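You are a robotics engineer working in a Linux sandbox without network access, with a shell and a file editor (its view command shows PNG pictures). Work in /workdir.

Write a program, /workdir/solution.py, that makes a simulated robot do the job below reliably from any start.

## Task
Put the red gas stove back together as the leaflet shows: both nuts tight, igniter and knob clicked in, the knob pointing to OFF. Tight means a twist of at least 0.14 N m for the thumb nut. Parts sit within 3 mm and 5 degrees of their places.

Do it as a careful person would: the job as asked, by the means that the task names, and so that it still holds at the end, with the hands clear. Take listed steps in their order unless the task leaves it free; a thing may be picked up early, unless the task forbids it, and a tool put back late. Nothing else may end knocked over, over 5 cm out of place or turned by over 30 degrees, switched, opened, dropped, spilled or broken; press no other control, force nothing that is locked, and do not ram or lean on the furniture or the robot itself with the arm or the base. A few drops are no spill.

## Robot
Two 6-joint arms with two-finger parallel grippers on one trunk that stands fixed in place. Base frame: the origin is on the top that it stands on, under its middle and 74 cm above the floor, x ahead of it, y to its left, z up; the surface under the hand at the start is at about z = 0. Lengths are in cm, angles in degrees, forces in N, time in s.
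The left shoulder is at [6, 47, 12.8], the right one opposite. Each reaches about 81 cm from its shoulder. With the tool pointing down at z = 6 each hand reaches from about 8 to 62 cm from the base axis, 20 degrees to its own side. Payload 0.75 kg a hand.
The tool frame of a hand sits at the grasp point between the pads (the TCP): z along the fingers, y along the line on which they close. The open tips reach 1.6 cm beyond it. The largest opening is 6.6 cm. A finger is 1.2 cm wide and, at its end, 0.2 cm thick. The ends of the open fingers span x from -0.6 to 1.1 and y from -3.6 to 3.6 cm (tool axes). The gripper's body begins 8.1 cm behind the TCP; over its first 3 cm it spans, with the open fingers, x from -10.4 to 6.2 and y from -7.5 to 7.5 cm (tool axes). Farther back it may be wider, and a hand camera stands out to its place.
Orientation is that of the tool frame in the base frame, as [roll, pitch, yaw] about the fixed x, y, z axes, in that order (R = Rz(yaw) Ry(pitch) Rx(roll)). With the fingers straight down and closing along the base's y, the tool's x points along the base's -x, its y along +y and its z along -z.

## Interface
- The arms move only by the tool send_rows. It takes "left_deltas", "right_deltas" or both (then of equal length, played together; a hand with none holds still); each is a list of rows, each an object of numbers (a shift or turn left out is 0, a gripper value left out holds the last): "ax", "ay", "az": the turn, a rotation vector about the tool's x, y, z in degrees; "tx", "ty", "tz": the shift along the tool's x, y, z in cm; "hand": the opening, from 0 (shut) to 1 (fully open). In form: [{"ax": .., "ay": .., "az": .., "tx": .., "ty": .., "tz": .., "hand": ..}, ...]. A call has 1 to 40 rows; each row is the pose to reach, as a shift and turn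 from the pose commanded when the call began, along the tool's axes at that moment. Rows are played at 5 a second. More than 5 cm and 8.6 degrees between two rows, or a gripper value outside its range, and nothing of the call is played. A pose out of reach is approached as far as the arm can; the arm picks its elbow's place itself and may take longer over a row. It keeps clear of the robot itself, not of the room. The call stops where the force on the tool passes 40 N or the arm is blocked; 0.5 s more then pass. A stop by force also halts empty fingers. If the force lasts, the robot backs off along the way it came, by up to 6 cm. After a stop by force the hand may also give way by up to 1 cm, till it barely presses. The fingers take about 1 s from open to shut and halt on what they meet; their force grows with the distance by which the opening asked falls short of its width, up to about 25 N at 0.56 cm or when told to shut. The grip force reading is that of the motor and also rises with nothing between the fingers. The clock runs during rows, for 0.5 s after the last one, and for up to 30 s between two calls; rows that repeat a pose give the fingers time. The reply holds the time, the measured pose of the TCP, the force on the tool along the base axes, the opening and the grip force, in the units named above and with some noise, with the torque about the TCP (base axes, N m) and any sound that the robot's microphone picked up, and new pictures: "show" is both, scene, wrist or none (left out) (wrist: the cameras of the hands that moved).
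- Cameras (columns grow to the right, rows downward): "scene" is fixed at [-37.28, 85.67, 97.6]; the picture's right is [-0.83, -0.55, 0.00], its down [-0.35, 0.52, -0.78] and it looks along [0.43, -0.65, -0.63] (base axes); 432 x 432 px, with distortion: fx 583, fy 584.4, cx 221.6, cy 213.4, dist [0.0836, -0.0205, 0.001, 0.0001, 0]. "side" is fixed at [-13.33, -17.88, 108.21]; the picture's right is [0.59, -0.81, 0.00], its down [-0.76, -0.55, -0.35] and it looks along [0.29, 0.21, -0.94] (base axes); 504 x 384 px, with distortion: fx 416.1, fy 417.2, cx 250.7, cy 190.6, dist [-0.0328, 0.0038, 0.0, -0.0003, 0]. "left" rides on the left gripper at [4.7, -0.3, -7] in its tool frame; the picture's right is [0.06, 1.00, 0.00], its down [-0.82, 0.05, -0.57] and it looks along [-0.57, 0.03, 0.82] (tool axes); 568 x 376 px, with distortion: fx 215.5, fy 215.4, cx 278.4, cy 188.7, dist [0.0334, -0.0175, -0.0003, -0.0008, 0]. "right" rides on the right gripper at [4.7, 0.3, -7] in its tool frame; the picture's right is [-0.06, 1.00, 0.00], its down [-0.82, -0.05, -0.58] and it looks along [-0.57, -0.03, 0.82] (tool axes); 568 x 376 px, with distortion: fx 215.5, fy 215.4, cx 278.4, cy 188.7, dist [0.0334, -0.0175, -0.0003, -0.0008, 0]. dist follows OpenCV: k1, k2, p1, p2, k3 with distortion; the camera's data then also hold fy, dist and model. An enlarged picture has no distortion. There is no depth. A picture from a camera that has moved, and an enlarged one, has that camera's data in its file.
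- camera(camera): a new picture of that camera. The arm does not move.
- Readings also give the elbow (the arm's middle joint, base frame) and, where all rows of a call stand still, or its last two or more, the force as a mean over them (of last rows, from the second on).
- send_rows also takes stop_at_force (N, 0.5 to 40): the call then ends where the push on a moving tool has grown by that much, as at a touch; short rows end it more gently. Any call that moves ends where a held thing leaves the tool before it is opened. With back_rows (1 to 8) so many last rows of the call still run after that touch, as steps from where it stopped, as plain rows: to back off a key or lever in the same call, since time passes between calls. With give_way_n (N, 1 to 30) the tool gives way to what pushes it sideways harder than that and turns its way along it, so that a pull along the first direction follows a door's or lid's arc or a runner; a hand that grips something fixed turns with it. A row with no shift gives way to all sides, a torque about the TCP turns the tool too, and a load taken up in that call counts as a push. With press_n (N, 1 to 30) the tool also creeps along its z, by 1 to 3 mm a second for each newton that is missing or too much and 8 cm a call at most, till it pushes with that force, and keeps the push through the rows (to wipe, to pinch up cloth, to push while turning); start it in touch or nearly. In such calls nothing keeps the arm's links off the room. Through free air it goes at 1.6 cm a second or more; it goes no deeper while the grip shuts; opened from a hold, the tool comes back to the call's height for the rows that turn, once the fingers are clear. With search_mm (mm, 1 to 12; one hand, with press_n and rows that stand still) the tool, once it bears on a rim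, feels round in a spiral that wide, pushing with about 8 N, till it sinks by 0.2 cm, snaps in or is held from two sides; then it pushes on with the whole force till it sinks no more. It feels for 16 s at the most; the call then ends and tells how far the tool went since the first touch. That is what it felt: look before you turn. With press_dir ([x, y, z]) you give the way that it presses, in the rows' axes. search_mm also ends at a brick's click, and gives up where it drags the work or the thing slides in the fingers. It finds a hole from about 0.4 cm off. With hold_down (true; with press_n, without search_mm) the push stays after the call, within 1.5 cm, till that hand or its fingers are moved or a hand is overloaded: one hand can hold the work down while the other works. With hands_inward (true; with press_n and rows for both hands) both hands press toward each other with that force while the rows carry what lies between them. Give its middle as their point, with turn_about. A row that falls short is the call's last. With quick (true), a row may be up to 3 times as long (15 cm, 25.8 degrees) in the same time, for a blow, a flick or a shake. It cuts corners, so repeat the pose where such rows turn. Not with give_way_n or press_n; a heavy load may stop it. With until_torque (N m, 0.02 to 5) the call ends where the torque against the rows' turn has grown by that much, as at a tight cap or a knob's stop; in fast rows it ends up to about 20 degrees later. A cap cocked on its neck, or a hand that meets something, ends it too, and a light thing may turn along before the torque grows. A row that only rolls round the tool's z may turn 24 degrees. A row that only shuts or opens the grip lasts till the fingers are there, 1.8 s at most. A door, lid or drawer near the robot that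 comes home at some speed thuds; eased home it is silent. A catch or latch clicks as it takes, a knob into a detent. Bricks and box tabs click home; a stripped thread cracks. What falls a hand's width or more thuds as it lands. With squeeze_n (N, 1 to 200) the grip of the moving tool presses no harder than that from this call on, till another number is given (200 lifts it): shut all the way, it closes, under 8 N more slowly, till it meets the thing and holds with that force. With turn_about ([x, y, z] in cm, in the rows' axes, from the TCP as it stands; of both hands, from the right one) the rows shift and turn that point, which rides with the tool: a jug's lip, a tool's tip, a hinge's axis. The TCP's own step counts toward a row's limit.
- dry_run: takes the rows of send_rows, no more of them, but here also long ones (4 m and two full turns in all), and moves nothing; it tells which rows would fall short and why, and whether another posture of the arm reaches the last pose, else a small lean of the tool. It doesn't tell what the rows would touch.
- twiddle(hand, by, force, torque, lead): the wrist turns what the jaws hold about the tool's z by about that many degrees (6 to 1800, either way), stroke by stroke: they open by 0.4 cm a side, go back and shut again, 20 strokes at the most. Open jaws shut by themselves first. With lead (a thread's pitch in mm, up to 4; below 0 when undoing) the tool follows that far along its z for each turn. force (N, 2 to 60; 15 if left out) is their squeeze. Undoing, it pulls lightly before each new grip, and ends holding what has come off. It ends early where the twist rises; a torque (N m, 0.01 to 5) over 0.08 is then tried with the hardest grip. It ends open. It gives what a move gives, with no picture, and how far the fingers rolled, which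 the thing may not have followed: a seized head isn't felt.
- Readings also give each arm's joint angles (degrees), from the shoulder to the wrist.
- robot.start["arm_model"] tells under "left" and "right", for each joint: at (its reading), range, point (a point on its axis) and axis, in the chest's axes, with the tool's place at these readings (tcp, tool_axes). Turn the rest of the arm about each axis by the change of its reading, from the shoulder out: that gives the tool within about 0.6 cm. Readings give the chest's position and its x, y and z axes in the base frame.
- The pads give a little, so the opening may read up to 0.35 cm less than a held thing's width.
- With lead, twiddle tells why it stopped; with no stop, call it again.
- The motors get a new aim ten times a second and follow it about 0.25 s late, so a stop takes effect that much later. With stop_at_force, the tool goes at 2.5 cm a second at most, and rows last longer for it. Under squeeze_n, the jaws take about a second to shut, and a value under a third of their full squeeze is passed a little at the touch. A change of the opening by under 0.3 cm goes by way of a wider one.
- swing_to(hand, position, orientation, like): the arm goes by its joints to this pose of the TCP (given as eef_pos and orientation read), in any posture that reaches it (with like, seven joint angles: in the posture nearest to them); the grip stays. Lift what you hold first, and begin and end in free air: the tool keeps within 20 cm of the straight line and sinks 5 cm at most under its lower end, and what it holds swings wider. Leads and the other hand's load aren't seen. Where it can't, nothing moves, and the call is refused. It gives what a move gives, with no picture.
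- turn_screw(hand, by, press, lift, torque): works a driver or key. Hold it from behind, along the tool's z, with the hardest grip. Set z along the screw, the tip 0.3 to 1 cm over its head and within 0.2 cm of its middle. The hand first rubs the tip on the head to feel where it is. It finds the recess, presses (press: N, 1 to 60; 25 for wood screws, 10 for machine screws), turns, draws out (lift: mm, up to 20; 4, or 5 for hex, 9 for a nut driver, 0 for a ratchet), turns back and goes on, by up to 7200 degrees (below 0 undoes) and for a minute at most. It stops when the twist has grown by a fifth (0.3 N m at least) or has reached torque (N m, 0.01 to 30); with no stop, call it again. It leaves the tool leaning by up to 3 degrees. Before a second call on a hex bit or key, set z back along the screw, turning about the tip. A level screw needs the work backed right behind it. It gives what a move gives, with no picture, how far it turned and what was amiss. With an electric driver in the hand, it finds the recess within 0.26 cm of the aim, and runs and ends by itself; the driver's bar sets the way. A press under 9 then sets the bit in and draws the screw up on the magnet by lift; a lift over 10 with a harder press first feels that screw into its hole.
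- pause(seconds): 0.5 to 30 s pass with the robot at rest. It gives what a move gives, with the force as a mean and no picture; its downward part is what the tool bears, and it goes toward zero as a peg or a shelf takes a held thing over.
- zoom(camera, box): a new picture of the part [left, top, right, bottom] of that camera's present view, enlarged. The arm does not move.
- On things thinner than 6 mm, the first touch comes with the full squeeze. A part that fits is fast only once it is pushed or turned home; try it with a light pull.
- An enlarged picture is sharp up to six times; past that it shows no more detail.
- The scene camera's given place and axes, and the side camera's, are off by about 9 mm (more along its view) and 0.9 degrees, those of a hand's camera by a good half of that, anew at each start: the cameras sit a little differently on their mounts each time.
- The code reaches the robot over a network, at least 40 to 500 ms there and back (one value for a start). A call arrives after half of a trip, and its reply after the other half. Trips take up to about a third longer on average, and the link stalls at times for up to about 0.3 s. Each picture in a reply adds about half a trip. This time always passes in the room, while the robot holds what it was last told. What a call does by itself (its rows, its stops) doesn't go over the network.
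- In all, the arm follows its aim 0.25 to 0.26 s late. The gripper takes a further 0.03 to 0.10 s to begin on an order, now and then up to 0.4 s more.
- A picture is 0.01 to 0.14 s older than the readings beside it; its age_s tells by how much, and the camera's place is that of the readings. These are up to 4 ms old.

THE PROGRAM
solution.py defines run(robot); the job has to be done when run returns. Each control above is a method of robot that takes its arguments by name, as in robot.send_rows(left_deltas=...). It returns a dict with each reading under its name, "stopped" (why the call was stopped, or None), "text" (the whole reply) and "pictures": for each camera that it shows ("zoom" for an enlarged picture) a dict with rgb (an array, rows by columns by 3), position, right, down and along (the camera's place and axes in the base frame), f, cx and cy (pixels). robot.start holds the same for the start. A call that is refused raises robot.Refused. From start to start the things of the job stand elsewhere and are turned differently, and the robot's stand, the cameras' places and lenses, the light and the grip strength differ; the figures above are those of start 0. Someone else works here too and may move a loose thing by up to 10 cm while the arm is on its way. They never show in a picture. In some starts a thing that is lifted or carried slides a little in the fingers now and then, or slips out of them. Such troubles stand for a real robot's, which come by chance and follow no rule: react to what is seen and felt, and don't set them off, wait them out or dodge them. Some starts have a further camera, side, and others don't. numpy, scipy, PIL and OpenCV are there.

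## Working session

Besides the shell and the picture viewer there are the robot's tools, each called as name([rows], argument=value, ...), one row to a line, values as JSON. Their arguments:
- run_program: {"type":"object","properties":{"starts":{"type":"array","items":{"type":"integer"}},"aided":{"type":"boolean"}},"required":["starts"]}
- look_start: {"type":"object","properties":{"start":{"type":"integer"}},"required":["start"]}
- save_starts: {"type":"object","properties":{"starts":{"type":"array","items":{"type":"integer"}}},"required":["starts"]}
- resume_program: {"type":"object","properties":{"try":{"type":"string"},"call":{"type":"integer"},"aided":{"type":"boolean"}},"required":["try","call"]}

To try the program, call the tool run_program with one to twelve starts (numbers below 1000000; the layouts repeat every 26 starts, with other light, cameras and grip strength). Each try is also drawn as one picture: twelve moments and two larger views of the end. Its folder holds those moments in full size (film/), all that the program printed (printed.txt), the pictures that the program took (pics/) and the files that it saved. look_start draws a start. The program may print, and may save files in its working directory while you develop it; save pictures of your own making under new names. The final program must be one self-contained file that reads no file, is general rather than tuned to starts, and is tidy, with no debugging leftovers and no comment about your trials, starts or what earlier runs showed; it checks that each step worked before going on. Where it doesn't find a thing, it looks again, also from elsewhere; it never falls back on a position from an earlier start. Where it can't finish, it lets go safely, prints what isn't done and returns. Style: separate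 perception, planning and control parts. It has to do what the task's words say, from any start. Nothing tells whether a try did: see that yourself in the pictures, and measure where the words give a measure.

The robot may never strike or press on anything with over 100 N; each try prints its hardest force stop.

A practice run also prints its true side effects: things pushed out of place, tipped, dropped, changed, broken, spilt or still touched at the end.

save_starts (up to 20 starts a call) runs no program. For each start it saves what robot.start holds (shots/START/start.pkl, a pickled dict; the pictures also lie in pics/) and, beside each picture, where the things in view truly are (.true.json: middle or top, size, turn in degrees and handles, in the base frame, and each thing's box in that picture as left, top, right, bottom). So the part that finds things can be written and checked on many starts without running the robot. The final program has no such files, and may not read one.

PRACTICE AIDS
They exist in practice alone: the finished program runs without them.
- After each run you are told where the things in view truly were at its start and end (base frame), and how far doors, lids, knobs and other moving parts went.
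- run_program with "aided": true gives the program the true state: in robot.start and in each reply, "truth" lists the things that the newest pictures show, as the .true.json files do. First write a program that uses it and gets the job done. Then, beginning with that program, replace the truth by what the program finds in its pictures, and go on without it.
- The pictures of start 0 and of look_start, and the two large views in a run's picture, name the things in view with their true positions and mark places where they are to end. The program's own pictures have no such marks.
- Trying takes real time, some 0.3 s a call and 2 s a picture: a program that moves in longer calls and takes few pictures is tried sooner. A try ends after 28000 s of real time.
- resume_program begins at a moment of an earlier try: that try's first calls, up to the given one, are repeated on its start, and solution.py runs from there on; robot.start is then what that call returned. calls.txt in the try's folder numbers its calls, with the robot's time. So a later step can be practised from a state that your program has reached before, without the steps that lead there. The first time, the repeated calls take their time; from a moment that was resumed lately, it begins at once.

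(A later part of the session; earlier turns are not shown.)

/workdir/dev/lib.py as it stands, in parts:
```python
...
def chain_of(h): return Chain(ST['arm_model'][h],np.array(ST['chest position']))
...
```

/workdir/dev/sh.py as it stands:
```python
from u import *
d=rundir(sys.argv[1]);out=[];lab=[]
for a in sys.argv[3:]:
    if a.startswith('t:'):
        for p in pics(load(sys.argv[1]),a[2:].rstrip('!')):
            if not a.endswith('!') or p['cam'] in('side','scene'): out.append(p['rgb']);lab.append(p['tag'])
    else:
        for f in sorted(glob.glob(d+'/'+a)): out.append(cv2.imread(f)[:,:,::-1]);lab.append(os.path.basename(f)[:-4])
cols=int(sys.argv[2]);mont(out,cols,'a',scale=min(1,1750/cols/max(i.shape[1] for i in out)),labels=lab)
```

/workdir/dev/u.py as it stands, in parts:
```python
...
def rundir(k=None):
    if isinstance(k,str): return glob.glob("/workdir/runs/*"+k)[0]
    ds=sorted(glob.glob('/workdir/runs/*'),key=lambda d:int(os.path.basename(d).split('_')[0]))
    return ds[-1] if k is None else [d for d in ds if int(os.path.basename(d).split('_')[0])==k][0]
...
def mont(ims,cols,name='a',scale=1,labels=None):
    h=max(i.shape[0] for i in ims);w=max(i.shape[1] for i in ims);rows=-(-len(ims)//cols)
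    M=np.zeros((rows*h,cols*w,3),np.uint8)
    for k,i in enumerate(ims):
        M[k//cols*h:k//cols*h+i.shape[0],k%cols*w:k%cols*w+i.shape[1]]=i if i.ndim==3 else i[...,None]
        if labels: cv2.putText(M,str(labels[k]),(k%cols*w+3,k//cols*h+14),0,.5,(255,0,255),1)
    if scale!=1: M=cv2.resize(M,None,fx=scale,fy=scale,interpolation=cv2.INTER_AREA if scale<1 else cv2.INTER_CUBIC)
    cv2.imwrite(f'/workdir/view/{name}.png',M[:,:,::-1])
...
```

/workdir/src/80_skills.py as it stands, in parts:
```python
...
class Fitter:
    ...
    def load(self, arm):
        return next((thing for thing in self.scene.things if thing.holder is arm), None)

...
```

```bash
cd /workdir && cat exp/watch.py exp/j2.py exp/harness.py exp/aid.py mk.sh; cat src/50_chain.py src/40_calibration.py
```

```text
# ---- development watch: logs fits, compares with truth ----
import sys, traceback
LOG=open('dev.txt','w');CUR={};NF=[0];FITS=[]
def log(*a): print('%4d %5.0f'%(CUR['R'].n,CUR['R'].state.get('time_s',0)),*a,file=LOG,flush=True)
def v2s(v): return '['+' '.join('%.2f'%x for x in v[:3])+'|'+' '.join('%.1f'%x for x in v[3:])+']'
def short(t): return t.kind.name.split()[-1]
def keep(name,fit,thing,start,others):
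    NF[0]+=1
    for k,t in enumerate(fit.traces[:1]):
        im=t.view.rgb.copy(); uv=t.view.project(apply(fit.frame,t.points)); w=t.match(fit.frame,1.5)[1]
        for p,q in zip(uv,w): cv2.circle(im,tuple(int(round(c*16)) for c in p),12,(0,255,0) if q>.15 else (255,0,255),-1,cv2.LINE_AA,4)
        cv2.imwrite(f'fit_{NF[0]:03d}_{name}.jpg',im[:,:,::-1],[1,92])
        v=t.view;FITS.append(dict(n=NF[0],name=name,call=CUR['R'].n,rgb=v.rgb,focal=v.focal,centre=v.centre,lens=v.lens,frame=v.frame,fingers=[(distance(f[0].corners[:4].mean(0),f[2].corners[:4].mean(0))-.17,T) for f,T in v.fingers],start=start,fit=fit.frame,support=fit.support,things=[(o.kind.name,o.frame,o is thing,o.rides_on(thing)) for o in CUR['F'].scene.things]))
    return NF[0]
_fit=Sight.fit
def fit_(s,view,thing,*a,**k):
    st=thing.frame;f=_fit(s,view,thing,*a,**k);n=keep(short(thing)+'_held'*isinstance(thing.holder,Arm),f,thing,st,None)
    log('  fit',n,short(thing),'%.2f/%d'%(f.support,f.points),v2s(np.r_[f.frame[:3,3]-st[:3,3],rotation_vector(f.frame[:3,:3]@st[:3,:3].T)]),'z %.2f'%(f.frame[2,3]-(thing.root.frame[2,3] if thing.root is not thing else 0)));return f
Sight.fit=fit_
_th=Sight.track_held
def th_(s,view,thing,*a,**k):
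    l0=thing.local.copy();ok=_th(s,view,thing,*a,**k);p=apply(inverse(l0),thing.kind.pad)
    log('  held',short(thing),ok,v2s(np.r_[apply(thing.local,p)-thing.kind.pad,rotation_vector(thing.local[:3,:3]@l0[:3,:3].T)]));return ok
Sight.track_held=th_
_riv=Sight.rivals
def riv_(s,views,thing,*a,**k):
    r=_riv(s,views,thing,*a,**k);log('  rivals',short(thing),len(views),' '.join('%.2f(%.0f,%.0f,%.0f)'%(q,*f[:2,3],yaw_of(f)) for q,f in r[:4]));return r
Sight.rivals=riv_
def watch(cls,name,before=None,after=None):
    old=getattr(cls,name)
    def new(s,*a,**k):
        if before: log(name,before(s,*a,**k))
        r=old(s,*a,**k)
        if after: log('  '+name,after(s,r,*a,**k))
        return r
    setattr(cls,name,new)
def e2s(a,goal,pt): return '[%.2f %.2f %.2f]'%tuple(a.error(goal,pt))
def snd(a): return ' '.join(l for l in a.reply['text'].splitlines() if l.startswith('heard'))
def lean_of(T): return 180-tilt_of(T)
watch(Fitter,'take',lambda s,t,m:f'{short(t)} {m.arm.side} lean {lean_of(m.grasp):.0f} cost {m.cost:.1f} to {short(m.seat.holder) if m.seat.holder else "table"}',lambda s,r,t,m:f'{r} width {m.arm.opening}')
watch(Fitter,'put',lambda s,a,t,seat:f'{short(t)} {a.side}',lambda s,r,a,t,seat:f'{a.sounds[-2:]}')
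watch(Fitter,'release',None,lambda s,r,a,t,seat:f'{short(t)} {r} {v2s(to_vector(inverse(seat.frame)@t.frame))} TRUE {true_rel(t)}')
TR={}
def true_rel(t):
    T=[x for e in CUR['R'].log[-4:] for x in e['r'].get('truth') or ()];st=[x for x in T if x['name']=='red stove case']
    if st: TR['stove']=true_frame(st[-1])
    c=[x for x in T if NAMES.get(x['name']) is t.kind]
    if not c or 'stove' not in TR: return '-'
    mine=apply(inverse(CUR['F'].scene.one(CASE).frame),t.middle);x=min(c[::-1],key=lambda x:distance(apply(inverse(TR['stove']),x['centre']),mine))
    return '%s foot %.1f yaw %.0f tilt %s'%(apply(inverse(TR['stove']),x['centre']).round(1),x['foot_top_z'][0],wrap(x['yaw']-yaw_of(TR['stove'])),x['tilt'])
watch(Sight,'misfit',None,lambda s,r,v,t:'%s %.2f %.1f'%(short(t),*r))
watch(Fitter,'recover',lambda s,t,h:f'{short(t)} TRUE {true_rel(t)}')
_ap=Fitter.approach
def ap_(s,arm,t,seat):
    r=_ap(s,arm,t,seat)
    if t.kind is KNOB and seat.holder: CUR['R'].tag='keep_shaft';arm.zoom(apply(seat.frame,grid((-1,1),(-1,1),(0,1),2)));CUR['R'].tag=''
    return r
Fitter.approach=ap_
watch(Fitter,'hunt',lambda s,t:short(t))
TW=[]
watch(Arm,'roll',None,lambda s,r,a,*x,**k:'') if 0 else None
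_roll=Arm.roll
def roll_(s,angle,*a,**k):
    r=_roll(s,angle,*a,**k)
    if 'until_torque' in k: TW.append('%.2f%s'%(s.reply[s.side+'_wrist_torque'][2],'!'*r)+('(w%.2f)'%s.opening)*(not s.holds(NUT)))
    return r
Arm.roll=roll_
def tw_(*a):
    t=' '.join(TW);TW.clear();return t
watch(Fitter,'screw_down',None,tw_)
_note=Arm.note
def note_(s,r):
    _note(s,r)
    if 'R' in CUR and r.get('stopped') and 'torque grew' not in r['stopped'] or 'heard' in r['text']: log('  !!',s.side,r.get('stopped'),extra_text(r)[:200],'w',s.opening,'at',s.frame[:3,3].round(1))
Arm.note=note_
_T=Trouble
class Trouble(_T):
    def __init__(s,m): super().__init__(m);log('TROUBLE',m,tw_())
watch(Fitter,'look_round',lambda s,a,t:short(t))
watch(Fitter,'calibrate',None,lambda s,r,a,st:f'{a.side} off {a.offsets.round(1)} {v2s(to_vector(r))}')
watch(Arm,'settle',None,lambda s,r,g,p,*a,**k:e2s(s,g,p))
watch(Arm,'land',None,lambda s,r,g,p,*a,**k:e2s(s,g,p)+snd(s))
watch(Arm,'sink',None,lambda s,r,g,p:e2s(s,g,p)+snd(s)+str(s.reply[s.side+'_ft_force']))
watch(Arm,'press',None,lambda s,r,f,p:f'{f} z {apply(s.frame,p)[2]:.2f} {snd(s)}')
_sp=spot_stove
def spot_stove(view,guess):
    f=_sp(view,guess);log('  spot %.2f'%f.support,v2s(to_vector(inverse(guess)@f.frame)));return f
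def extra_text(r): return ' | '.join(l for l in r['text'].splitlines() if not l.startswith(('left_','right_','chest','time_s')) and 'joints allow' not in l)
def finish(R):
    for e in R.log:
        for p in (e['r'].get('pictures') or {}).values():
            if not e['tag'].startswith('keep'): p.pop('rgb',None) if e['r'] is not R.start else None
    R.save();pickle.dump(FITS,open('fits.pkl','wb'))
def check_truth(F,R):
    T={}
    for r in [R.start]+[e['r'] for e in R.log]:
        for t in r.get('truth') or (): T[(t['name'],round(t['centre'][0]),round(t['centre'][1]))]=t
    T=[(NAMES[t['name']],true_frame(t)) for t in T.values() if t['name'] in NAMES]
    st=[f for k,f in T if k is CASE]
    if not st: return
    fix=F.scene.one(CASE).frame@inverse(st[0]);txt='stove '+v2s(to_vector(inverse(st[0])@F.scene.one(CASE).frame))
    for t in F.scene.things:
        if t.holder is None and t.kind is not CASE:
            c=[fix@f for k,f in T if k is t.kind]
            if not c: continue
            f=min(c,key=lambda f:distance(f[:2,3],t.frame[:2,3]));d=distance(f[:2,3],t.frame[:2,3]);a=wrap(yaw_of(f)-yaw_of(t.frame),t.kind.period or 1e-3)
            txt+=f' {short(t)} {d:.1f}/{a:.0f}'
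            if d>2.5 or abs(a)>15 and t.kind is not KNOB: txt+='!!';print('WRONG',short(t))
    log(txt)
_run=run
_fi=Fitter.__init__
def fi_(s,r): CUR['F']=s;_fi(s,r)
Fitter.__init__=fi_
_fp=Fitter.find_parts
def fp_(s): _fp(s);check_truth(s,CUR['R']);CUR['R'].tag=''
Fitter.find_parts=fp_
for n in ('look_round','hunt'):
    def mk(old):
        def new(s,*a):
            R=CUR['R'];R.tag='keep_'+old.__name__
            try:
                R.camera(camera='scene');return old(s,*a)
            finally: R.tag=''
        return new
    setattr(Fitter,n,mk(getattr(Fitter,n)))
def run(robot):
    R=Logged(robot);CUR['R']=R;R.tag='keep'
    try: _run(R)
    except Exception as e:
        log(traceback.format_exc());print('FAILED',repr(e))
    finally: finish(R)


# ---- development harness ----
import pickle, time, base64, zlib
np.set_printoptions(precision=2, suppress=True, linewidth=200)
class Logged:
    def __init__(s, robot):
        s._r = robot; s.start = robot.start; s.Refused = robot.Refused; s.log = []; s.tag = ''; s.n = 0; s.state = {}
    def __getattr__(s, name):
        def call(**k):
            r = getattr(s._r, name)(**k); s.n += 1
            s.state.update({a: b for a, b in r.items() if a not in ('pictures', 'truth', 'text')})
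            s.log.append(dict(name=name, tag=s.tag, args=k, r=r, state=dict(s.state)))
            return r
        return call
    def save(s): pickle.dump(s.log, open('log.pkl', 'wb'))
def down(p, az=0, tilt=0): return pose(p) @ turn(z=az) @ turn(y=180 - tilt)
def dump(name, fit, scale=1):
    for k, t in enumerate(fit.traces):
        im = t.view.rgb.copy(); uv = t.view.project(apply(fit.frame, t.points)); w = t.match(fit.frame, 1.5)[1]
        for p, q in zip(uv, w): cv2.circle(im, tuple(int(round(c * 16)) for c in p), 12, (0, 255, 0) if q > .15 else (255, 0, 255), -1, cv2.LINE_AA, 4)
        cv2.imwrite(f'fit_{name}_{k}.png', im[:, :, ::-1])
NAMES={'red stove case':CASE,'burner body':BODY,'drip plate':PLATE,'flame ring':RING,'burner cap':CAP,'pan prong':PRONG,'igniter':IGNITER,'stove knob':KNOB,'thumb nut':NUT,'prong rack':RACK,'parts board':BOARD,'leaflet':LEAFLET}
def true_frame(t):
    k=NAMES[t['name']];F=shift(*t['centre'][:2])@turn(z=t['yaw'])
    if k is CASE: return F@shift(-4.7)
    if k is LEAFLET: return F@turn(z=90)@shift(-9.65)
    if k is BOARD: return F@shift(6)
    if k is RACK: return F@turn(z=90)@shift(-1)
    if k is KNOB: return F@turn(z=-90)
    if k is PRONG: return F@turn(z=180)@shift(-2,0,1.2)
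    if k is IGNITER: return F@shift(z=.8)
    if k is NUT and t['tilt']>45: return F@NUT.lying[0]
    return F
#!/bin/bash
cat /workdir/src/*.py /workdir/exp/harness.py "$@" > /workdir/solution.py; python3 -m py_compile /workdir/solution.py


# ======================================================================================
# Planning: the arms' kinematics
# ======================================================================================

class Chain:
    """One arm. Its joints: waist, shoulder (0 = upright), elbow (0 = straight), roll, pitch, roll."""

    LOWEST = np.array([-170, -85, 12, -170, 12, -168])
    HIGHEST = np.array([170, 77, 163, 170, 123, 168])

    def __init__(self, model, chest):
        shoulder, elbow, wrist = (np.array(model['point'][n]) for n in (1, 3, 5))
        self.shoulder = shoulder + chest
        self.links = distance(shoulder, elbow), distance(elbow, wrist), distance(wrist, model['tcp'])

    def frames(self, joints):
        """The poses of the elbow, the wrist and the tool."""
        elbow = pose(self.shoulder) @ turn(z=joints[0]) @ turn(y=joints[1]) @ shift(z=self.links[0])
        wrist = elbow @ turn(y=joints[2]) @ shift(z=self.links[1])
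        return elbow, wrist, wrist @ turn(z=joints[3]) @ turn(y=joints[4]) @ pose(
            self.links[2] * UP, rotation(joints[5] * UP))

    def forward(self, joints):
        return self.frames(joints)[2]

    def solve(self, tool):
        """The joints for a pose of the tool, elbow up; beyond its reach the elbow comes out straight."""
        upper, fore, hand = self.links
        wrist = tool[:3, 3] - hand * tool[:3, 2] - self.shoulder
        bend = np.arccos(np.clip((wrist @ wrist - upper ** 2 - fore ** 2) / (2 * upper * fore), -1, 1))
        lean = np.arctan2(np.hypot(*wrist[:2]), wrist[2]) - np.arctan2(fore * np.sin(bend), upper + fore * np.cos(bend))
        waist = heading(wrist)
        rest = (rotation(waist * UP) @ rotation((0, np.degrees(lean + bend), 0))).T @ tool[:3, :3]
        return np.r_[waist, np.degrees([lean, bend, np.arctan2(rest[1, 2], rest[0, 2]),
                                        np.arccos(np.clip(rest[2, 2], -1, 1)), np.arctan2(rest[2, 1], -rest[2, 0])])]

    def room(self, joints):
        """Degrees left to the nearest joint limit."""
        return float(np.minimum(joints - self.LOWEST, self.HIGHEST - joints).min())

    def slopes(self, joints, point):
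        """How a point of the tool shifts for each degree of each joint (3 x 6)."""
        here = apply(self.forward(joints), point)
        return np.array([apply(self.forward(joints + 0.1 * axis), point) - here for axis in np.eye(6)]).T / 0.1


# ======================================================================================
# Perception: calibrating an arm and its camera
# ======================================================================================

def best_fit(views, solids, starts, spread, others=(), reach=8.0, enough=0.75, **options):
    """The best of the fits from several starts; the first that is good enough ends the search."""
    best = None
    for start in starts:
        fit = fit_pose(views, solids, start, spread, others, reach, **options)
        if best is None or fit.support * np.sqrt(fit.points) > best.support * np.sqrt(best.points):
            best = fit
        if best.support >= enough:
            break
    return best


def around(frame, step):
    """The frame itself, then eight frames beside it."""
    moves = sorted(itertools.product((0, -step, step), repeat=2), key=np.linalg.norm)
    return [shift(*move) @ frame for move in moves]


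def find_fingers(pictures, mount, opening):
    """The camera's pose in the tool's frame, from the fingers' outline in pictures taken at several places."""
    tool = shift(z=50) @ turn(x=180)
    brightest = np.max([picture['rgb'] for picture in pictures], axis=0)
    view = View(dict(pictures[0], rgb=brightest), tool @ mount)
    fit = best_fit([view], finger_solids(opening), around(tool, 0.6), (0.5, 0.5, 0.5, 0.5, 0.5, 0.5),
                   reach=12, enough=1.0)
    return inverse(fit.frame) @ view.frame, fit


def spot_stove(view, guess):
    """Fits the empty stove in a view whose camera may be some degrees off."""
    spread = (2, 2, 2, 4, 4, 4)
    fit = best_fit([view], CASE.solids, around(guess, 1.2), spread, reach=16, enough=0.6)
    if fit.support < 0.55:
        chart = Chart([view], [], guess[:2, 3], (32, 32), 1.0)
        for _, place in chart.candidates(CASE.solids, np.eye(4), list(range(0, 360, 10)), 360, 3):
            rival = best_fit([view], CASE.solids, around(place, 1.2), spread, reach=16, enough=0.6)
            fit = max(fit, rival, key=lambda entry: entry.support)
    return fit


def whitener(information, floor):
    """Turns a pose's error into independent errors of unit size."""
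    covariance = np.linalg.inv(information) + np.diag(np.repeat(floor, 3) ** 2.0)
    return np.linalg.cholesky(np.linalg.inv(covariance)).T


def calibrate(chain, mount, finger_fit, sightings, stove):
    """Joint offsets, camera mount and stove pose that best explain (joints, stove in camera, fit) sightings."""
    doubt = np.r_[0.5, 0.5, 0.5, 1.5, 1.5, 1.5, np.full(6, np.inf), np.inf, np.inf, 0.1, 0.05, 0.05, np.inf]
    finger_weight = whitener(finger_fit.information, (0.03, 0.05))
    weights = [whitener(fit.information, (0.05, 0.12)) for _, _, fit in sightings]

    def errors(state):
        camera = inverse(from_vector(state[6:12])) @ mount
        placed = stove @ from_vector(state[12:])
        seen = [weight @ to_vector(inverse(chain.forward(joints + state[:6]) @ camera @ sight) @ placed)
                for (joints, sight, _), weight in zip(sightings, weights)]
        return np.concatenate([state / doubt, finger_weight @ state[6:12], *seen])

    result = least_squares(errors, np.zeros(18), loss='soft_l1', f_scale=2.0)
    state, misfits = result.x, np.linalg.norm(result.fun[24:].reshape(-1, 6), axis=1)
    return state[:6], inverse(from_vector(state[6:12])) @ mount, stove @ from_vector(state[12:]), misfits
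```

```bash
cd /workdir/runs && for s in 145 148 151; do echo == $s; awk '/take plate/{p=1} /take cap/{p=0} p' 017_start$s/dev.txt | grep -v "fit .* stove\|held plate\|held ring" | cut -c1-190 | head -48; done
```

```text
== 145
 255   691 take plate left lean 0 cost 0.6 to stove
 256   702   fit 70 plate 0.80/265 [0.00 -0.23 0.06|-0.3 -0.1 0.0] z 0.06
 262   711   settle [-0.10 0.07 0.45]
 263   711   fit 71 plate 0.76/251 [0.03 0.01 0.05|-0.3 -0.2 0.0] z 0.11
 268   718   settle [-0.01 -0.07 0.13]
 269   718   fit 72 plate 0.73/245 [-0.02 0.01 -0.02|-0.3 -0.1 0.0] z 0.09
 271   722   take True width 0.31
 271   722 put plate left
 272   732   fit 74 plate 0.76/194 [-0.05 0.05 -0.16|0.2 1.8 0.0] z 9.92
 273   735   fit 76 plate 0.70/194 [0.00 -0.00 0.00|-0.0 0.1 -0.0] z 8.07
 278   743   settle [0.35 0.01 0.56]
 284   752   land [0.27 -0.10 0.51]
 286   755   sink [0.68 -0.08 0.80][-2.9, 7.1, -4.2]
 287   757   press 5 z 6.72 
 289   760   fit 78 plate 0.70/197 [0.01 -0.02 0.00|-0.9 0.1 0.0] z 7.43
 291   767   settle [-0.05 -0.13 0.20]
 297   776   land [0.28 -0.25 0.31]
 299   780   sink [0.57 -0.54 0.72][-3.0, 5.2, -2.9]
 300   782   press 5 z 6.54 
 302   784   fit 80 plate 0.79/197 [-0.01 -0.04 0.01|-1.5 0.1 -0.1] z 7.23
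 305   794   settle [0.14 -0.05 0.26]
 311   802   land [0.08 -0.27 0.05]
 314   808   sink [0.19 -0.66 0.77][-6.2, 13.0, -5.4]
 315   810   press 5 z 6.38 
 317   813   fit 82 plate 0.67/198 [-0.01 -0.03 -0.03|-0.9 0.6 -0.4] z 7.66
 322   825   settle [0.09 -0.09 0.27]
 323   827   land [0.15 -0.16 0.41]
 325   830   sink [0.25 -0.25 0.64][-0.1, 1.6, -2.5]
 326   832   press 5 z 6.41 
 328   834   fit 84 plate 0.72/199 [-0.00 -0.03 0.04|-1.2 -0.1 -0.1] z 7.86
 331   843   settle [0.10 -0.05 0.23]
 337   853   land [0.11 -0.37 1.29]
 341   860   sink [0.37 -0.49 0.77][-3.3, 8.7, -2.6]
 342   862   press 5 z 6.58 
 344   865   fit 86 plate 0.82/199 [-0.00 -0.00 0.03|-0.1 -0.1 0.0] z 7.27
 344   865   settle [0.10 -0.08 0.18]
 350   879   land [0.00 -0.41 -0.02]
 352   883   sink [0.24 -0.95 1.60][0.9, -0.2, -1.2]
 353   884   press 5 z 6.55 
 355   887   fit 88 plate 0.83/201 [-0.00 -0.04 0.03|-1.5 0.1 -0.2] z 7.33
 358   893   settle [0.07 -0.16 0.05]
 364   901   land [0.14 -0.42 1.07]
 367   907   sink [0.28 -0.43 1.03][-2.2, 7.1, -3.3]
 368   909   press 5 z 6.76 
 370   911   fit 90 plate 0.69/199 [0.00 0.05 -0.01|2.6 0.1 -0.1] z 7.90
 372   915   settle [0.00 -0.07 0.21]
 373   916   land [0.11 -0.19 0.35]
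 375   920   sink [0.28 -0.48 0.59][-1.6, 4.2, -1.8]
== 148
 290   762 take plate left lean 0 cost 0.6 to stove
 291   774   fit 76 plate 0.79/312 [-0.27 -0.04 0.04|-0.0 0.0 -0.7] z 0.04
 297   784   settle [-0.03 -0.21 0.29]
 298   784   fit 77 plate 0.70/236 [0.01 -0.03 -0.01|-0.1 0.0 -0.2] z 0.03
 303   792   settle [0.02 -0.20 0.23]
 304   792   fit 78 plate 0.69/234 [-0.00 0.02 -0.00|-0.1 0.0 0.1] z 0.03
 306   796   take True width 0.25
 306   796 put plate left
 307   803   fit 80 plate 0.70/226 [-0.04 0.02 -0.02|-0.4 0.4 0.4] z 10.74
 308   810   fit 82 plate 0.72/220 [-0.00 -0.03 -0.04|-0.2 0.4 -0.2] z 6.83
 313   822   settle [0.06 -0.03 0.43]
 319   832   land [0.19 -0.28 0.43]
 321   836   sink [0.38 -0.60 0.75][-1.2, 3.8, -1.5]
 322   838   press 5 z 6.79 
 324   841   fit 84 plate 0.73/227 [-0.01 0.03 0.03|0.3 -0.0 0.2] z 7.38
 324   841   settle [0.06 -0.18 0.27]
 330   856   land [0.19 -0.23 0.48]
 332   860   sink [0.43 -0.59 0.73][0.4, 0.0, 1.9]
 333   861   press 5 z 6.75 
 335   865   fit 86 plate 0.72/227 [-0.00 0.02 0.01|0.5 0.3 0.1] z 7.31
 335   865   settle [-0.00 -0.08 0.17]
 336   872   land [0.13 -0.22 0.44]
 338   875   sink [0.37 -0.72 0.71][-4.2, 9.9, -4.4]
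 339   877   press 5 z 6.73 
 341   880   fit 88 plate 0.68/214 [-0.03 0.03 0.02|1.4 0.8 0.2] z 7.27
 342   887   settle [0.01 -0.08 0.21]
 343   889   land [0.14 -0.19 0.43]
 345   893   sink [0.22 -0.36 0.64][-0.4, 0.0, 1.7]
 346   895   press 5 z 6.67 
 348   898   fit 90 plate 0.69/216 [0.01 -0.02 0.01|-0.9 -0.6 0.1] z 7.31
 350   906   settle [0.09 -0.11 0.10]
 351   908   land [0.15 -0.19 0.41]
 353   912   sink [-0.05 -0.42 0.49][0.9, -4.5, 4.0]
 354   914   press 5 z 6.53 
 356   916   fit 92 plate 0.70/213 [0.01 -0.02 0.01|-0.7 -0.4 0.0] z 7.19
 360   928   settle [-0.05 0.02 -0.01]
 362   931   land [0.09 -0.02 0.45]
 364   935   sink [0.16 -0.20 0.72][0.1, 0.4, 0.3]
 365   937   press 5 z 6.74 
 367   940   fit 94 plate 0.70/217 [-0.02 0.03 0.02|1.3 0.7 0.1] z 7.16
 368   946   settle [0.02 0.03 0.04]
 370   950   land [0.08 -0.04 0.42]
 372   954   sink [0.21 -0.41 0.71][1.2, -3.9, 4.2]
 373   956   press 5 z 6.72 
 375   959   fit 96 plate 0.66/202 [-0.02 0.03 0.03|1.2 0.6 0.2] z 7.15
 375   959   settle [-0.04 0.07 0.02]
 378   969   land [0.03 -0.11 0.43]
 380   973   sink [0.17 -0.26 0.70][-1.5, 2.5, -2.4]
== 151
 330   918 take plate left lean 0 cost 0.5 to stove
 331   927   fit 90 plate 0.83/312 [-0.13 0.22 0.11|-0.0 -0.1 0.1] z 0.11
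 337   937   settle [-0.17 -0.09 0.11]
 338   937   fit 91 plate 0.77/254 [-0.01 0.01 0.01|-0.1 -0.0 0.0] z 0.12
 343   944   settle [-0.03 -0.13 0.17]
 344   944   fit 92 plate 0.78/258 [0.01 0.00 -0.01|-0.1 -0.0 -0.0] z 0.11
 346   949   !! left stopped in row 7 (left hand): the held thing left the tool; the commanded pose is now the measured one stops so far: 1, the hardest at 40 N | stopped in row 7 (left hand
 346   949 TROUBLE the left arm stopped: stopped in row 7 (left hand): the held thing left the tool; the commanded pose is now the measured one 
 346   949 recover plate TRUE [-28.6   4.4   1. ] foot 0.0 yaw 13 tilt 0
 349   952 look_round plate
 350   955   rivals plate 1 0.85(35,37,17) 0.24(35,37,58) 0.07(47,43,33) 0.04(30,50,30)
 350   955 take plate left lean 0 cost 0.5 to stove
 351   959   fit 93 plate 0.84/316 [0.02 0.04 0.10|-0.0 0.1 0.1] z 0.10
 356   967   settle [-0.06 0.03 -0.12]
 357   967   fit 94 plate 0.77/256 [-0.01 -0.03 -0.01|-0.1 0.0 -0.0] z 0.09
 359   972   take True width 0.2
 359   972 put plate left
 360   977   fit 96 plate 0.63/250 [-0.13 0.11 0.02|-0.4 0.4 1.8] z 10.49
 361   984   fit 98 plate 0.74/241 [0.00 -0.01 0.02|0.2 -0.3 -0.1] z 6.77
 363   988   settle [0.08 0.07 0.07]
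 365   991   land [0.22 0.08 -0.01]
 367   994   sink [0.38 0.04 0.29][-3.5, 3.1, -0.1]
 368   996   press 5 z 6.31 
 370   999   fit 100 plate 0.76/238 [0.03 -0.05 -0.01|-1.7 -1.1 -0.0] z 6.97
 372  1006   settle [0.09 -0.02 -0.04]
 374  1010   land [0.08 0.10 -0.11]
 376  1013   sink [0.12 0.05 0.19][-1.6, 1.0, -1.4]
 377  1015   press 5 z 6.19 
 377  1015   put []
 379  1020   fit 102 plate 0.88/321 [0.03 -0.00 -0.00|-0.1 -0.8 0.2] z 5.95
 379  1020   misfit plate 0.02 0.9
 379  1020   fit 103 plate 0.88/321 [0.03 -0.00 0.00|-0.1 -0.7 0.2] z 5.95
 379  1020   release plate True [0.01 0.03 0.00|0.0 -0.0 -90.1] TRUE [-0.1  0.1  7. ] foot 6.0 yaw 0 tilt 0
 379  1020 take ring left lean 0 cost 0.9 to body
 380  1030   fit 104 ring 0.76/123 [0.17 0.08 0.04|-0.0 -0.0 -0.0] z 0.04
 382  1032 TROUBLE the left arm stopped: out of reach 
 382  1032 recover ring TRUE [-27.6 -18.7   0.9] foot 0.0 yaw -29 tilt 0
 383  1032 look_round ring
 384  1035   rivals ring 1 0.35(12,35,-0) 0.01(12,30,0) 0.00(9,32,-0) 0.00(15,31,-0)
 384  1035 take ring left lean 0 cost 0.9 to body
 385  1039   fit 105 ring 0.75/122 [0.05 -0.02 0.02|-0.0 -0.0 -0.0] z 0.02
 387  1041 TROUBLE the left arm stopped: out of reach 
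 387  1041 recover ring TRUE [-27.6 -18.7   0.9] foot 0.0 yaw -29 tilt 0
 388  1041 look_round ring
 389  1044   rivals ring 1 0.35(12,35,-0) 0.01(11,30,-0) 0.00(9,32,0) 0.00(28,29,0)
 389  1044 take ring left lean 0 cost 0.9 to body
 390  1048   fit 106 ring 0.76/123 [0.04 -0.05 0.02|-0.0 -0.0 -0.0] z 0.02
 392  1050 TROUBLE the left arm stopped: out of reach 
```

```bash
cd /workdir && cat dev/lib.py dev/u.py dev/sh.py | head -120; ls runs/017_start148 | head -5; awk '/take plate/{p=1} /take ring/{p=0} p' runs/017_start148/dev.txt | cut -c1-150 | sed -n '8,30p;100,140p'
```

```text
import glob,sys,os
from u import *
for f in sorted(glob.glob('/workdir/src/*.py')): exec(compile(open(f).read(),f,'exec'),globals())
def draw(fit_or_traces,frame=None,scale=1):
    out=[]
    trs=fit_or_traces.traces if hasattr(fit_or_traces,'traces') else fit_or_traces
    frame=fit_or_traces.frame if frame is None else frame
    for t in trs:
        im=cv2.resize(t.view.rgb,None,fx=scale,fy=scale,interpolation=cv2.INTER_CUBIC) if scale!=1 else t.view.rgb.copy()
        uv=t.view.project(apply(frame,t.points));w=t.match(frame,1.5)[1] if hasattr(t,'merit') else np.ones(len(uv))
        for p,k in zip(uv,w):
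            cv2.circle(im,tuple(int(round(((c+.5)*scale-.5)*16)) for c in p),16 if scale>1 else 12,(0,255,0) if k>.15 else (255,0,255),-1,cv2.LINE_AA,4)
        out.append(im)
    return out
def rd(run,n):
    import json
    p=json.load(open(rundir(run)+f'/pics/{n}.json'));p={k:np.array(v) if isinstance(v,list) else v for k,v in p.items()};p['rgb']=cv2.imread(rundir(run)+f'/pics/{n}.png')[:,:,::-1].copy();return p
def tool_of(state,h): return pose(state[h+'_eef_pos'],Rotation.from_euler('xyz',state[h+'_orientation'],degrees=True).as_matrix())
def raw_points(solids,eye,step): return np.concatenate([p[2] for s in solids if s.traced for p in s.outline(eye,step)])
def measure(make,D,free,views,frames,others,spread=(3,3,3,6,6,6),rounds=(6,4,3,2),sig=None,verbose=True,group=None):
    """joint fit of dimensions (names in free) and one pose per view"""
    D=dict(D);D0=dict(D);frames=[f.copy() for f in frames];f0=[f.copy() for f in frames];n=len(free);sig=sig or {}
    for reach in rounds:
        S=make(D);N=n+6*len(views);H=np.zeros((N,N));g=np.zeros(N);trs=[];Js=[]
        Sp=[(make({**D,k:D[k]+1e-3}),make({**D,k:D[k]-1e-3})) for k in free]
        for i,v in enumerate(views):
            t=Trace(v,S,frames[i],others[i]);t.search(frames[i],reach);eye=apply(inverse(frames[i]),v.frame[:3,3]);base=raw_points(S,eye,t.step);J=np.zeros((len(t.points),N));P0=t.points
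            for j in range(n):
                for sg,s in zip((1,-1),Sp[j]):
                    q=raw_points(s,eye,t.step)
                    if len(q)==len(base) and np.abs(q-base).max()<.02:
                        t.points=q[t.index];J[:,j]=t.position(frames[i])/1e-3*sg;break
            t.points=P0
            for j in range(6): J[:,n+6*i+j]=t.position(frames[i]@from_vector(np.eye(6)[j]*.01))/.01
            trs.append(t);Js.append(J)
        x=np.zeros(N);pr=np.r_[[1/sig.get(k,.5)**2 for k in free],np.tile(1/np.array(spread,float)**2,len(views))]
        x0=np.r_[[D0[k]-D[k] for k in free],np.concatenate([to_vector(inverse(a)@b) for a,b in zip(frames,f0)])]
        for width in np.geomspace(reach,max(reach/3,.7),6):
            H=np.diag(pr);g=pr*(x0-x);res=[]
            for t,J in zip(trs,Js):
                gaps=t.offsets-(J@x)[:,None];w=t.merit/(1+(gaps/width)**2)**2;b=w.argmax(1);r=np.arange(len(b));w=w[r,b];gp=np.where(w>0,gaps[r,b],0)
                H=H+(J.T*w)@J;g=g+(J.T*w)@gp;res.append(gp[w>.15])
            x=x+np.linalg.solve(H,g)
        for j,k in enumerate(free): D[k]+=x[j]
        frames=[f@from_vector(x[n+6*i:n+6*i+6]) for i,f in enumerate(frames)]
    sd=np.sqrt(np.diag(np.linalg.inv(H)))
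    if verbose: print(' '.join(f'{k}={D[k]:.3f}({sd[j]:.3f})' for j,k in enumerate(free)),'| rms %.2f'%np.concatenate(res).std())
    S=make(D);fits=[fit_pose([v],S,f,spread,o,2) for v,f,o in zip(views,frames,others)]
    return D,fits
def measure2(make,D,free,views,frames,others,group=None,spread=(3,3,3,6,6,6),rounds=(6,4,3,2),sig=None):
    """like measure, but make(D,i) per view and poses shared by group (a common correction in the body's frame)"""
    D=dict(D);D0=dict(D);group=list(range(len(views))) if group is None else group;G=max(group)+1;f0=[f.copy() for f in frames];n=len(free);sig=sig or {};X=np.zeros((G,6))
    spread=np.broadcast_to(np.array(spread,float),(G,6))
    for reach in rounds:
        frames=[f@from_vector(X[g]) for f,g in zip(f0,group)];N=n+6*G;trs=[];Js=[]
        for i,v in enumerate(views):
            S=make(D,i);t=Trace(v,S,frames[i],others[i]);t.search(frames[i],reach);eye=apply(inverse(frames[i]),v.frame[:3,3]);base=raw_points(S,eye,t.step);J=np.zeros((len(t.points),N));P0=t.points
            for j,k in enumerate(free):
                for sg in (1,-1):
                    q=raw_points(make({**D,k:D[k]+sg*1e-3},i),eye,t.step)
                    if len(q)==len(base) and np.abs(q-base).max()<.02:
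                        t.points=q[t.index];J[:,j]=t.position(frames[i])/1e-3*sg;break
            t.points=P0
            for j in range(6): J[:,n+6*group[i]+j]=t.position(f0[i]@from_vector(X[group[i]]+np.eye(6)[j]*.01))/.01
            trs.append(t);Js.append(J)
        x=np.zeros(N);pr=np.r_[[1/sig.get(k,.5)**2 for k in free],1/spread.ravel()**2];x0=np.r_[[D0[k]-D[k] for k in free],-X.ravel()]
        for width in np.geomspace(reach,max(reach/3,.7),6):
            H=np.diag(pr);g=pr*(x0-x);res=[];sup=[]
            for t,J in zip(trs,Js):
                gaps=t.offsets-(J@x)[:,None];w=t.merit/(1+(gaps/width)**2)**2;b=w.argmax(1);r=np.arange(len(b));w=w[r,b];gp=np.where(w>0,gaps[r,b],0)
                H=H+(J.T*w)@J;g=g+(J.T*w)@gp;res.append(gp[w>.15]);sup.append((w>.15).mean())
            x=x+np.linalg.solve(H,g)
        for j,k in enumerate(free): D[k]+=x[j]
        X+=x[n:].reshape(G,6)
    sd=np.sqrt(np.diag(np.linalg.inv(H)));frames=[f@from_vector(X[g]) for f,g in zip(f0,group)]
    print(' '.join(f'{k}={D[k]:.3f}({sd[j]:.3f})' for j,k in enumerate(free)),'| rms %.2f'%np.concatenate(res).std(),np.round(sup,2))
    fits=[]
    for i,v in enumerate(views):
        t=Trace(v,make(D,i),frames[i],others[i]);t.search(frames[i],2);fits.append(Fit(frames[i],0,0,X[group[i]],[t]))
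    return D,fits
exec(open('/workdir/exp/aid.py').read());exec(open('/workdir/exp/layouts.py').read())
ST=pickle.load(open('/workdir/shots/8/start.pkl','rb'))
def chain_of(h): return Chain(ST['arm_model'][h],np.array(ST['chest position']))
def true_things(start): return [Thing(NAMES[t['name']],true_frame(t)) for t in LAYOUTS[start%26][0]]
def cal_views(d,tags=None,raw=False):
    s=int(d.split('start')[1]);L=pickle.load(open(d+'/log.pkl','rb'));T=true_things(s);stove=[t for t in T if t.kind is CASE][0].frame;C=pickle.load(open(d+'/cal.pkl','rb'));out=[]
    for p in pics(L):
        h=p['kind']
        if tags and p['tag'] not in tags: continue
        off,m,st=C[h];c=chain_of(h);fix=stove@inverse(pose(st[:3,3]*[1,1,0],rotation(yaw_of(st)*UP)));tool=fix@c.forward(c.solve(tool_of(p['state'],h))+off)
        v=View(p,tool@m)
        if raw: v=View(p);tool=tool_of(p['state'],h)
        v.hand=(finger_solids(p['state'][h+'_width']),tool);v.side=h;v.tag=p['tag'];out.append(v)
    return out,T
KINDS={k.name:k for k in NAMES.values()}
def fits_of(run): return pickle.load(open(rundir(run)+'/fits.pkl','rb'))
def view_of(e,scale=1,blur=0):
    rgb=e['rgb'];f=e['focal'];c=e['centre']
    if blur: rgb=cv2.GaussianBlur(rgb,(0,0),blur)
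    if scale!=1: rgb=cv2.resize(rgb,None,fx=1/scale,fy=1/scale,interpolation=cv2.INTER_AREA);f=f/scale;c=(c+.5)/scale-.5
    F=e['frame'];return View(dict(rgb=rgb,f=f[0],fy=f[1],cx=c[0],cy=c[1],dist=e['lens'],position=F[:3,3],right=F[:3,0],down=F[:3,1],along=F[:3,2]),F,[(finger_solids(o),T) for o,T in e['fingers']])
def parts_of(e):
    me=[t for t in e['things'] if t[2]][0];S=KINDS[me[0]].solids+[s.moved(inverse(me[1])@t[1]) for t in e['things'] if t[3] for s in KINDS[t[0]].solids]
    return S,[(KINDS[t[0]].solids,t[1]) for t in e['things'] if not t[2] and not t[3]]
import pickle,glob,cv2,numpy as np,os,sys
np.set_printoptions(precision=3,suppress=True,linewidth=200)
def rundir(k=None):
    if isinstance(k,str): return glob.glob("/workdir/runs/*"+k)[0]
    ds=sorted(glob.glob('/workdir/runs/*'),key=lambda d:int(os.path.basename(d).split('_')[0]))
    return ds[-1] if k is None else [d for d in ds if int(os.path.basename(d).split('_')[0])==k][0]
def load(k=None): return pickle.load(open(rundir(k)+'/log.pkl','rb'))
def pics(L,tag=None):
    out=[]
    for e in L:
        for c,p in (e['r'].get('pictures') or {}).items():
            if tag is None or e['tag'].startswith(tag): out.append(dict(p,cam=e['args'].get('camera',c),kind=c,tag=e['tag'],state=e['state']))
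    return out
def mont(ims,cols,name='a',scale=1,labels=None):
    h=max(i.shape[0] for i in ims);w=max(i.shape[1] for i in ims);rows=-(-len(ims)//cols)
    M=np.zeros((rows*h,cols*w,3),np.uint8)
calls.txt
dev.txt
film
film.png
fit_001_board.jpg
 306   796 put plate left
 307   803   fit 79 stove 0.65/329 [0.08 -0.13 -0.01|-0.0 -0.2 -0.1] z 0.07
 307   803   fit 80 plate 0.70/226 [-0.04 0.02 -0.02|-0.4 0.4 0.4] z 10.74
 307   803   held plate True [-0.00 -0.01 -0.03|0.6 -0.2 -0.5]
 308   810   fit 81 stove 0.66/284 [0.00 -0.01 0.05|-0.1 -0.3 -0.0] z 0.12
 308   810   fit 82 plate 0.72/220 [-0.00 -0.03 -0.04|-0.2 0.4 -0.2] z 6.83
 308   810   held plate True [-0.00 -0.01 0.00|0.4 -0.0 0.2]
 313   822   settle [0.06 -0.03 0.43]
 319   832   land [0.19 -0.28 0.43]
 321   836   sink [0.38 -0.60 0.75][-1.2, 3.8, -1.5]
 322   838   press 5 z 6.79 
 324   841   fit 83 stove 0.61/272 [-0.00 -0.01 -0.01|-0.1 -0.3 0.1] z 0.11
 324   841   fit 84 plate 0.73/227 [-0.01 0.03 0.03|0.3 -0.0 0.2] z 7.38
 324   841   held plate True [0.00 0.01 -0.01|-0.2 0.3 -0.2]
 324   841   settle [0.06 -0.18 0.27]
 330   856   land [0.19 -0.23 0.48]
 332   860   sink [0.43 -0.59 0.73][0.4, 0.0, 1.9]
 333   861   press 5 z 6.75 
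 335   865   fit 85 stove 0.68/235 [-0.00 0.00 0.03|-0.1 -0.4 -0.0] z 0.14
 335   865   fit 86 plate 0.72/227 [-0.00 0.02 0.01|0.5 0.3 0.1] z 7.31
 335   865   held plate True [0.00 0.01 -0.02|0.0 0.6 -0.0]
 335   865   settle [-0.00 -0.08 0.17]
 336   872   land [0.13 -0.22 0.44]
 414  1055   fit 105 plate 0.71/243 [0.13 -0.13 -0.03|0.5 -0.7 1.7] z 10.38
 414  1055   held plate True [-0.02 0.04 -0.05|-0.9 0.2 -1.7]
 415  1062   fit 106 stove 0.69/400 [-0.06 -0.03 0.03|0.1 0.1 -0.2] z 0.11
 415  1062   fit 107 plate 0.72/242 [0.00 0.01 -0.02|0.6 0.0 0.0] z 6.44
 415  1062   held plate True [0.00 0.00 -0.00|-0.3 0.6 -0.0]
 420  1076   settle [0.03 0.20 0.15]
 423  1081   land [0.15 0.04 0.31]
 425  1085   sink [0.24 0.01 0.56][-2.9, 2.9, 3.7]
 426  1087   press 5 z 6.55 
 428  1089   fit 108 stove 0.64/434 [0.01 -0.03 -0.01|0.1 -0.0 -0.0] z 0.09
 428  1089   fit 109 plate 0.70/241 [0.00 -0.02 0.05|-1.2 -0.1 0.0] z 6.85
 428  1089   held plate True [0.00 -0.00 -0.01|0.4 -1.1 -0.0]
 430  1098   settle [0.10 0.14 -0.12]
 435  1106   land [0.25 -0.05 0.34]
 437  1110   sink [0.35 0.06 0.45][2.4, -5.5, 9.5]
 438  1112   press 5 z 6.41 
 440  1115   fit 110 stove 0.70/417 [0.01 0.06 -0.00|0.2 -0.0 0.1] z 0.09
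 440  1115   fit 111 plate 0.70/234 [0.01 -0.01 -0.01|-1.1 -0.9 -0.0] z 6.88
 440  1115   held plate True [0.01 -0.00 -0.02|-0.4 -1.4 0.0]
 441  1122   settle [0.06 -0.12 -0.18]
 444  1126   land [0.17 -0.01 0.19]
 446  1130   sink [0.22 -0.03 0.42][3.8, -5.0, 6.9]
 447  1132   press 5 z 6.40 
 449  1135   fit 112 stove 0.68/408 [-0.02 -0.07 -0.02|0.1 -0.0 0.0] z 0.08
 449  1135   fit 113 plate 0.69/226 [0.01 -0.01 0.02|-1.3 -0.5 -0.1] z 6.96
 449  1135   held plate True [0.01 0.00 -0.01|0.0 -1.4 0.1]
 449  1135   settle [0.10 -0.03 -0.12]
 451  1144   land [0.15 0.08 -0.19]
 453  1147   sink [0.18 0.06 0.05][1.2, -0.3, -1.8]
 453  1147   put []
 455  1151   fit 114 stove 0.81/727 [-0.01 0.04 0.02|0.2 0.1 0.1] z 0.10
 455  1151   fit 115 plate 0.87/325 [0.02 0.00 0.05|-0.3 -0.3 0.1] z 6.00
 455  1151   misfit plate 0.06 0.5
 455  1151   fit 116 plate 0.86/325 [0.02 0.00 0.04|-0.3 -0.3 0.1] z 5.99
 455  1151   release plate True [-0.00 0.02 0.04|-0.0 0.0 89.7] TRUE [-0.   0.1  7. ] foot 6.0 yaw 0 tilt 0
```

```bash
cd /workdir/dev && cat sh.py | head -20; python3 - <<'E'
from lib import *
r='017_start148'
ims=[cv2.imread(glob.glob(rundir(r)+f'/fit_{n:03d}_*')[0])[:,:,::-1] for n in (81,82,85,86)]
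mont(ims,2,scale=1.6)
L=load(r)
c=chain_of('left');st=L[0]
for i in range(306,323):
    e=L[i]
    if e['name']!='send_rows': continue
    rows=e['args']['left_deltas'];print(i+1,len(rows),np.array(e['r']['left_joint angles']),e['r']['left_eef_pos'],e['r']['left_ft_force'],[round(v,2) for v in rows[-1].values()])
E
```

```text
from u import *
d=rundir(sys.argv[1]);out=[];lab=[]
for a in sys.argv[3:]:
    if a.startswith('t:'):
        for p in pics(load(sys.argv[1]),a[2:].rstrip('!')):
            if not a.endswith('!') or p['cam'] in('side','scene'): out.append(p['rgb']);lab.append(p['tag'])
    else:
        for f in sorted(glob.glob(d+'/'+a)): out.append(cv2.imread(f)[:,:,::-1]);lab.append(os.path.basename(f)[:-4])
cols=int(sys.argv[2]);mont(out,cols,'a',scale=min(1,1750/cols/max(i.shape[1] for i in out)),labels=lab)
307 19 [65.2 29.2  0.  66.1  3.5 81.8  4.7] [26.14, 0.45, 13.41] [-3.5, 7.2, -4.0] [-16.03, -16.56, -7.23, 1.85, 1.15, 1.61]
308 8 [65.7 31.7  0.  69.5  2.7 77.1  4.4] [26.1, 0.27, 9.42] [-0.3, 0.2, -4.8] [-0.03, 0.22, 3.0, -0.71, -0.1, 0.18]
309 4 [66.1 30.3  0.  70.   2.1 76.7  5.1] [25.99, 0.23, 10.46] [-0.5, 1.8, -2.6] [0.03, -0.05, -0.06, -0.43, -0.15, -0.15]
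310 4 [65.6 31.3  0.  70.1  2.4 76.6  5. ] [26.22, 0.42, 9.42] [-2.0, 2.9, -5.9] [0.03, -0.01, 0.07, 0.06, 0.09, -0.03]
311 4 [66.  30.2  0.  70.3  2.6 76.4  4.9] [25.81, 0.21, 10.34] [-3.3, 8.7, -4.8] [0.02, -0.05, -0.03, 0.03, -0.03, 0.04]
312 4 [65.7 31.3  0.  70.1  2.6 77.   5. ] [26.02, 0.49, 9.46] [-0.8, 4.2, -6.0] [0.04, 0.01, 0.08, -0.01, 0.12, -0.02]
313 4 [65.9 30.2  0.  70.7  2.6 76.4  5. ] [25.84, 0.41, 10.14] [-3.9, 7.0, -5.0] [0.01, -0.03, -0.03, 0.01, -0.06, 0.04]
314 4 [65.9 30.2  0.  70.2  2.6 76.4  5.9] [25.93, 0.2, 10.42] [-4.1, 7.5, -6.0] [-0.17, -0.02, -0.38, 0.06, -0.72, -0.77]
315 4 [65.9 30.2  0.  69.5  2.6 77.   6.7] [25.99, 0.12, 10.76] [-2.8, 8.0, -5.6] [-0.13, -0.01, -0.27, 0.06, -0.14, -0.96]
316 4 [65.9 30.2  0.  68.9  2.7 77.4  7.4] [26.04, -0.02, 11.15] [-4.2, 7.5, -6.4] [-0.12, -0.02, -0.33, 0.09, -0.14, -0.69]
317 4 [65.9 30.2  0.  68.   2.5 78.4  8.2] [26.13, -0.01, 11.57] [-2.0, 4.1, -3.1] [-0.12, -0.03, -0.38, -0.02, -0.12, -0.77]
318 4 [65.9 30.1  0.  67.4  2.6 78.8  9.1] [26.12, -0.16, 11.91] [-0.1, -2.5, -1.7] [-0.13, -0.03, -0.42, 0.0, -0.14, -0.74]
319 6 [65.8 33.4  0.  66.6  2.5 78.8  9.9] [26.28, -0.29, 9.35] [-2.0, 4.7, -2.1] [0.1, 0.17, 2.81, -0.46, 3.0, -1.02]
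320 6 [65.8 33.5  0.  66.4  2.5 78.3 10.5] [26.41, -0.48, 9.38] [-1.0, 0.4, 0.2] [-0.35, 0.05, 0.06, -0.03, -0.97, -0.85]
321 6 [65.8 33.6  0.  66.4  2.4 77.9 11.1] [26.53, -0.66, 9.39] [-1.2, 3.8, -1.5] [-0.23, 0.0, -0.03, 0.08, -0.53, -0.58]
322 6 [65.7 33.7  0.  66.2  2.5 78.1 11.7] [26.53, -0.67, 9.37] [-4.2, 10.1, 2.5] [0.25, 0.13, 1.15, -0.45, 1.8, -0.7]
323 3 [65.7 33.6  0.  64.8  2.3 78.8 12.5] [26.76, -0.92, 10.18] [-2.2, 5.3, -5.4] [-0.42, -0.2, -2.25, 0.56, -2.16, -0.55]
```

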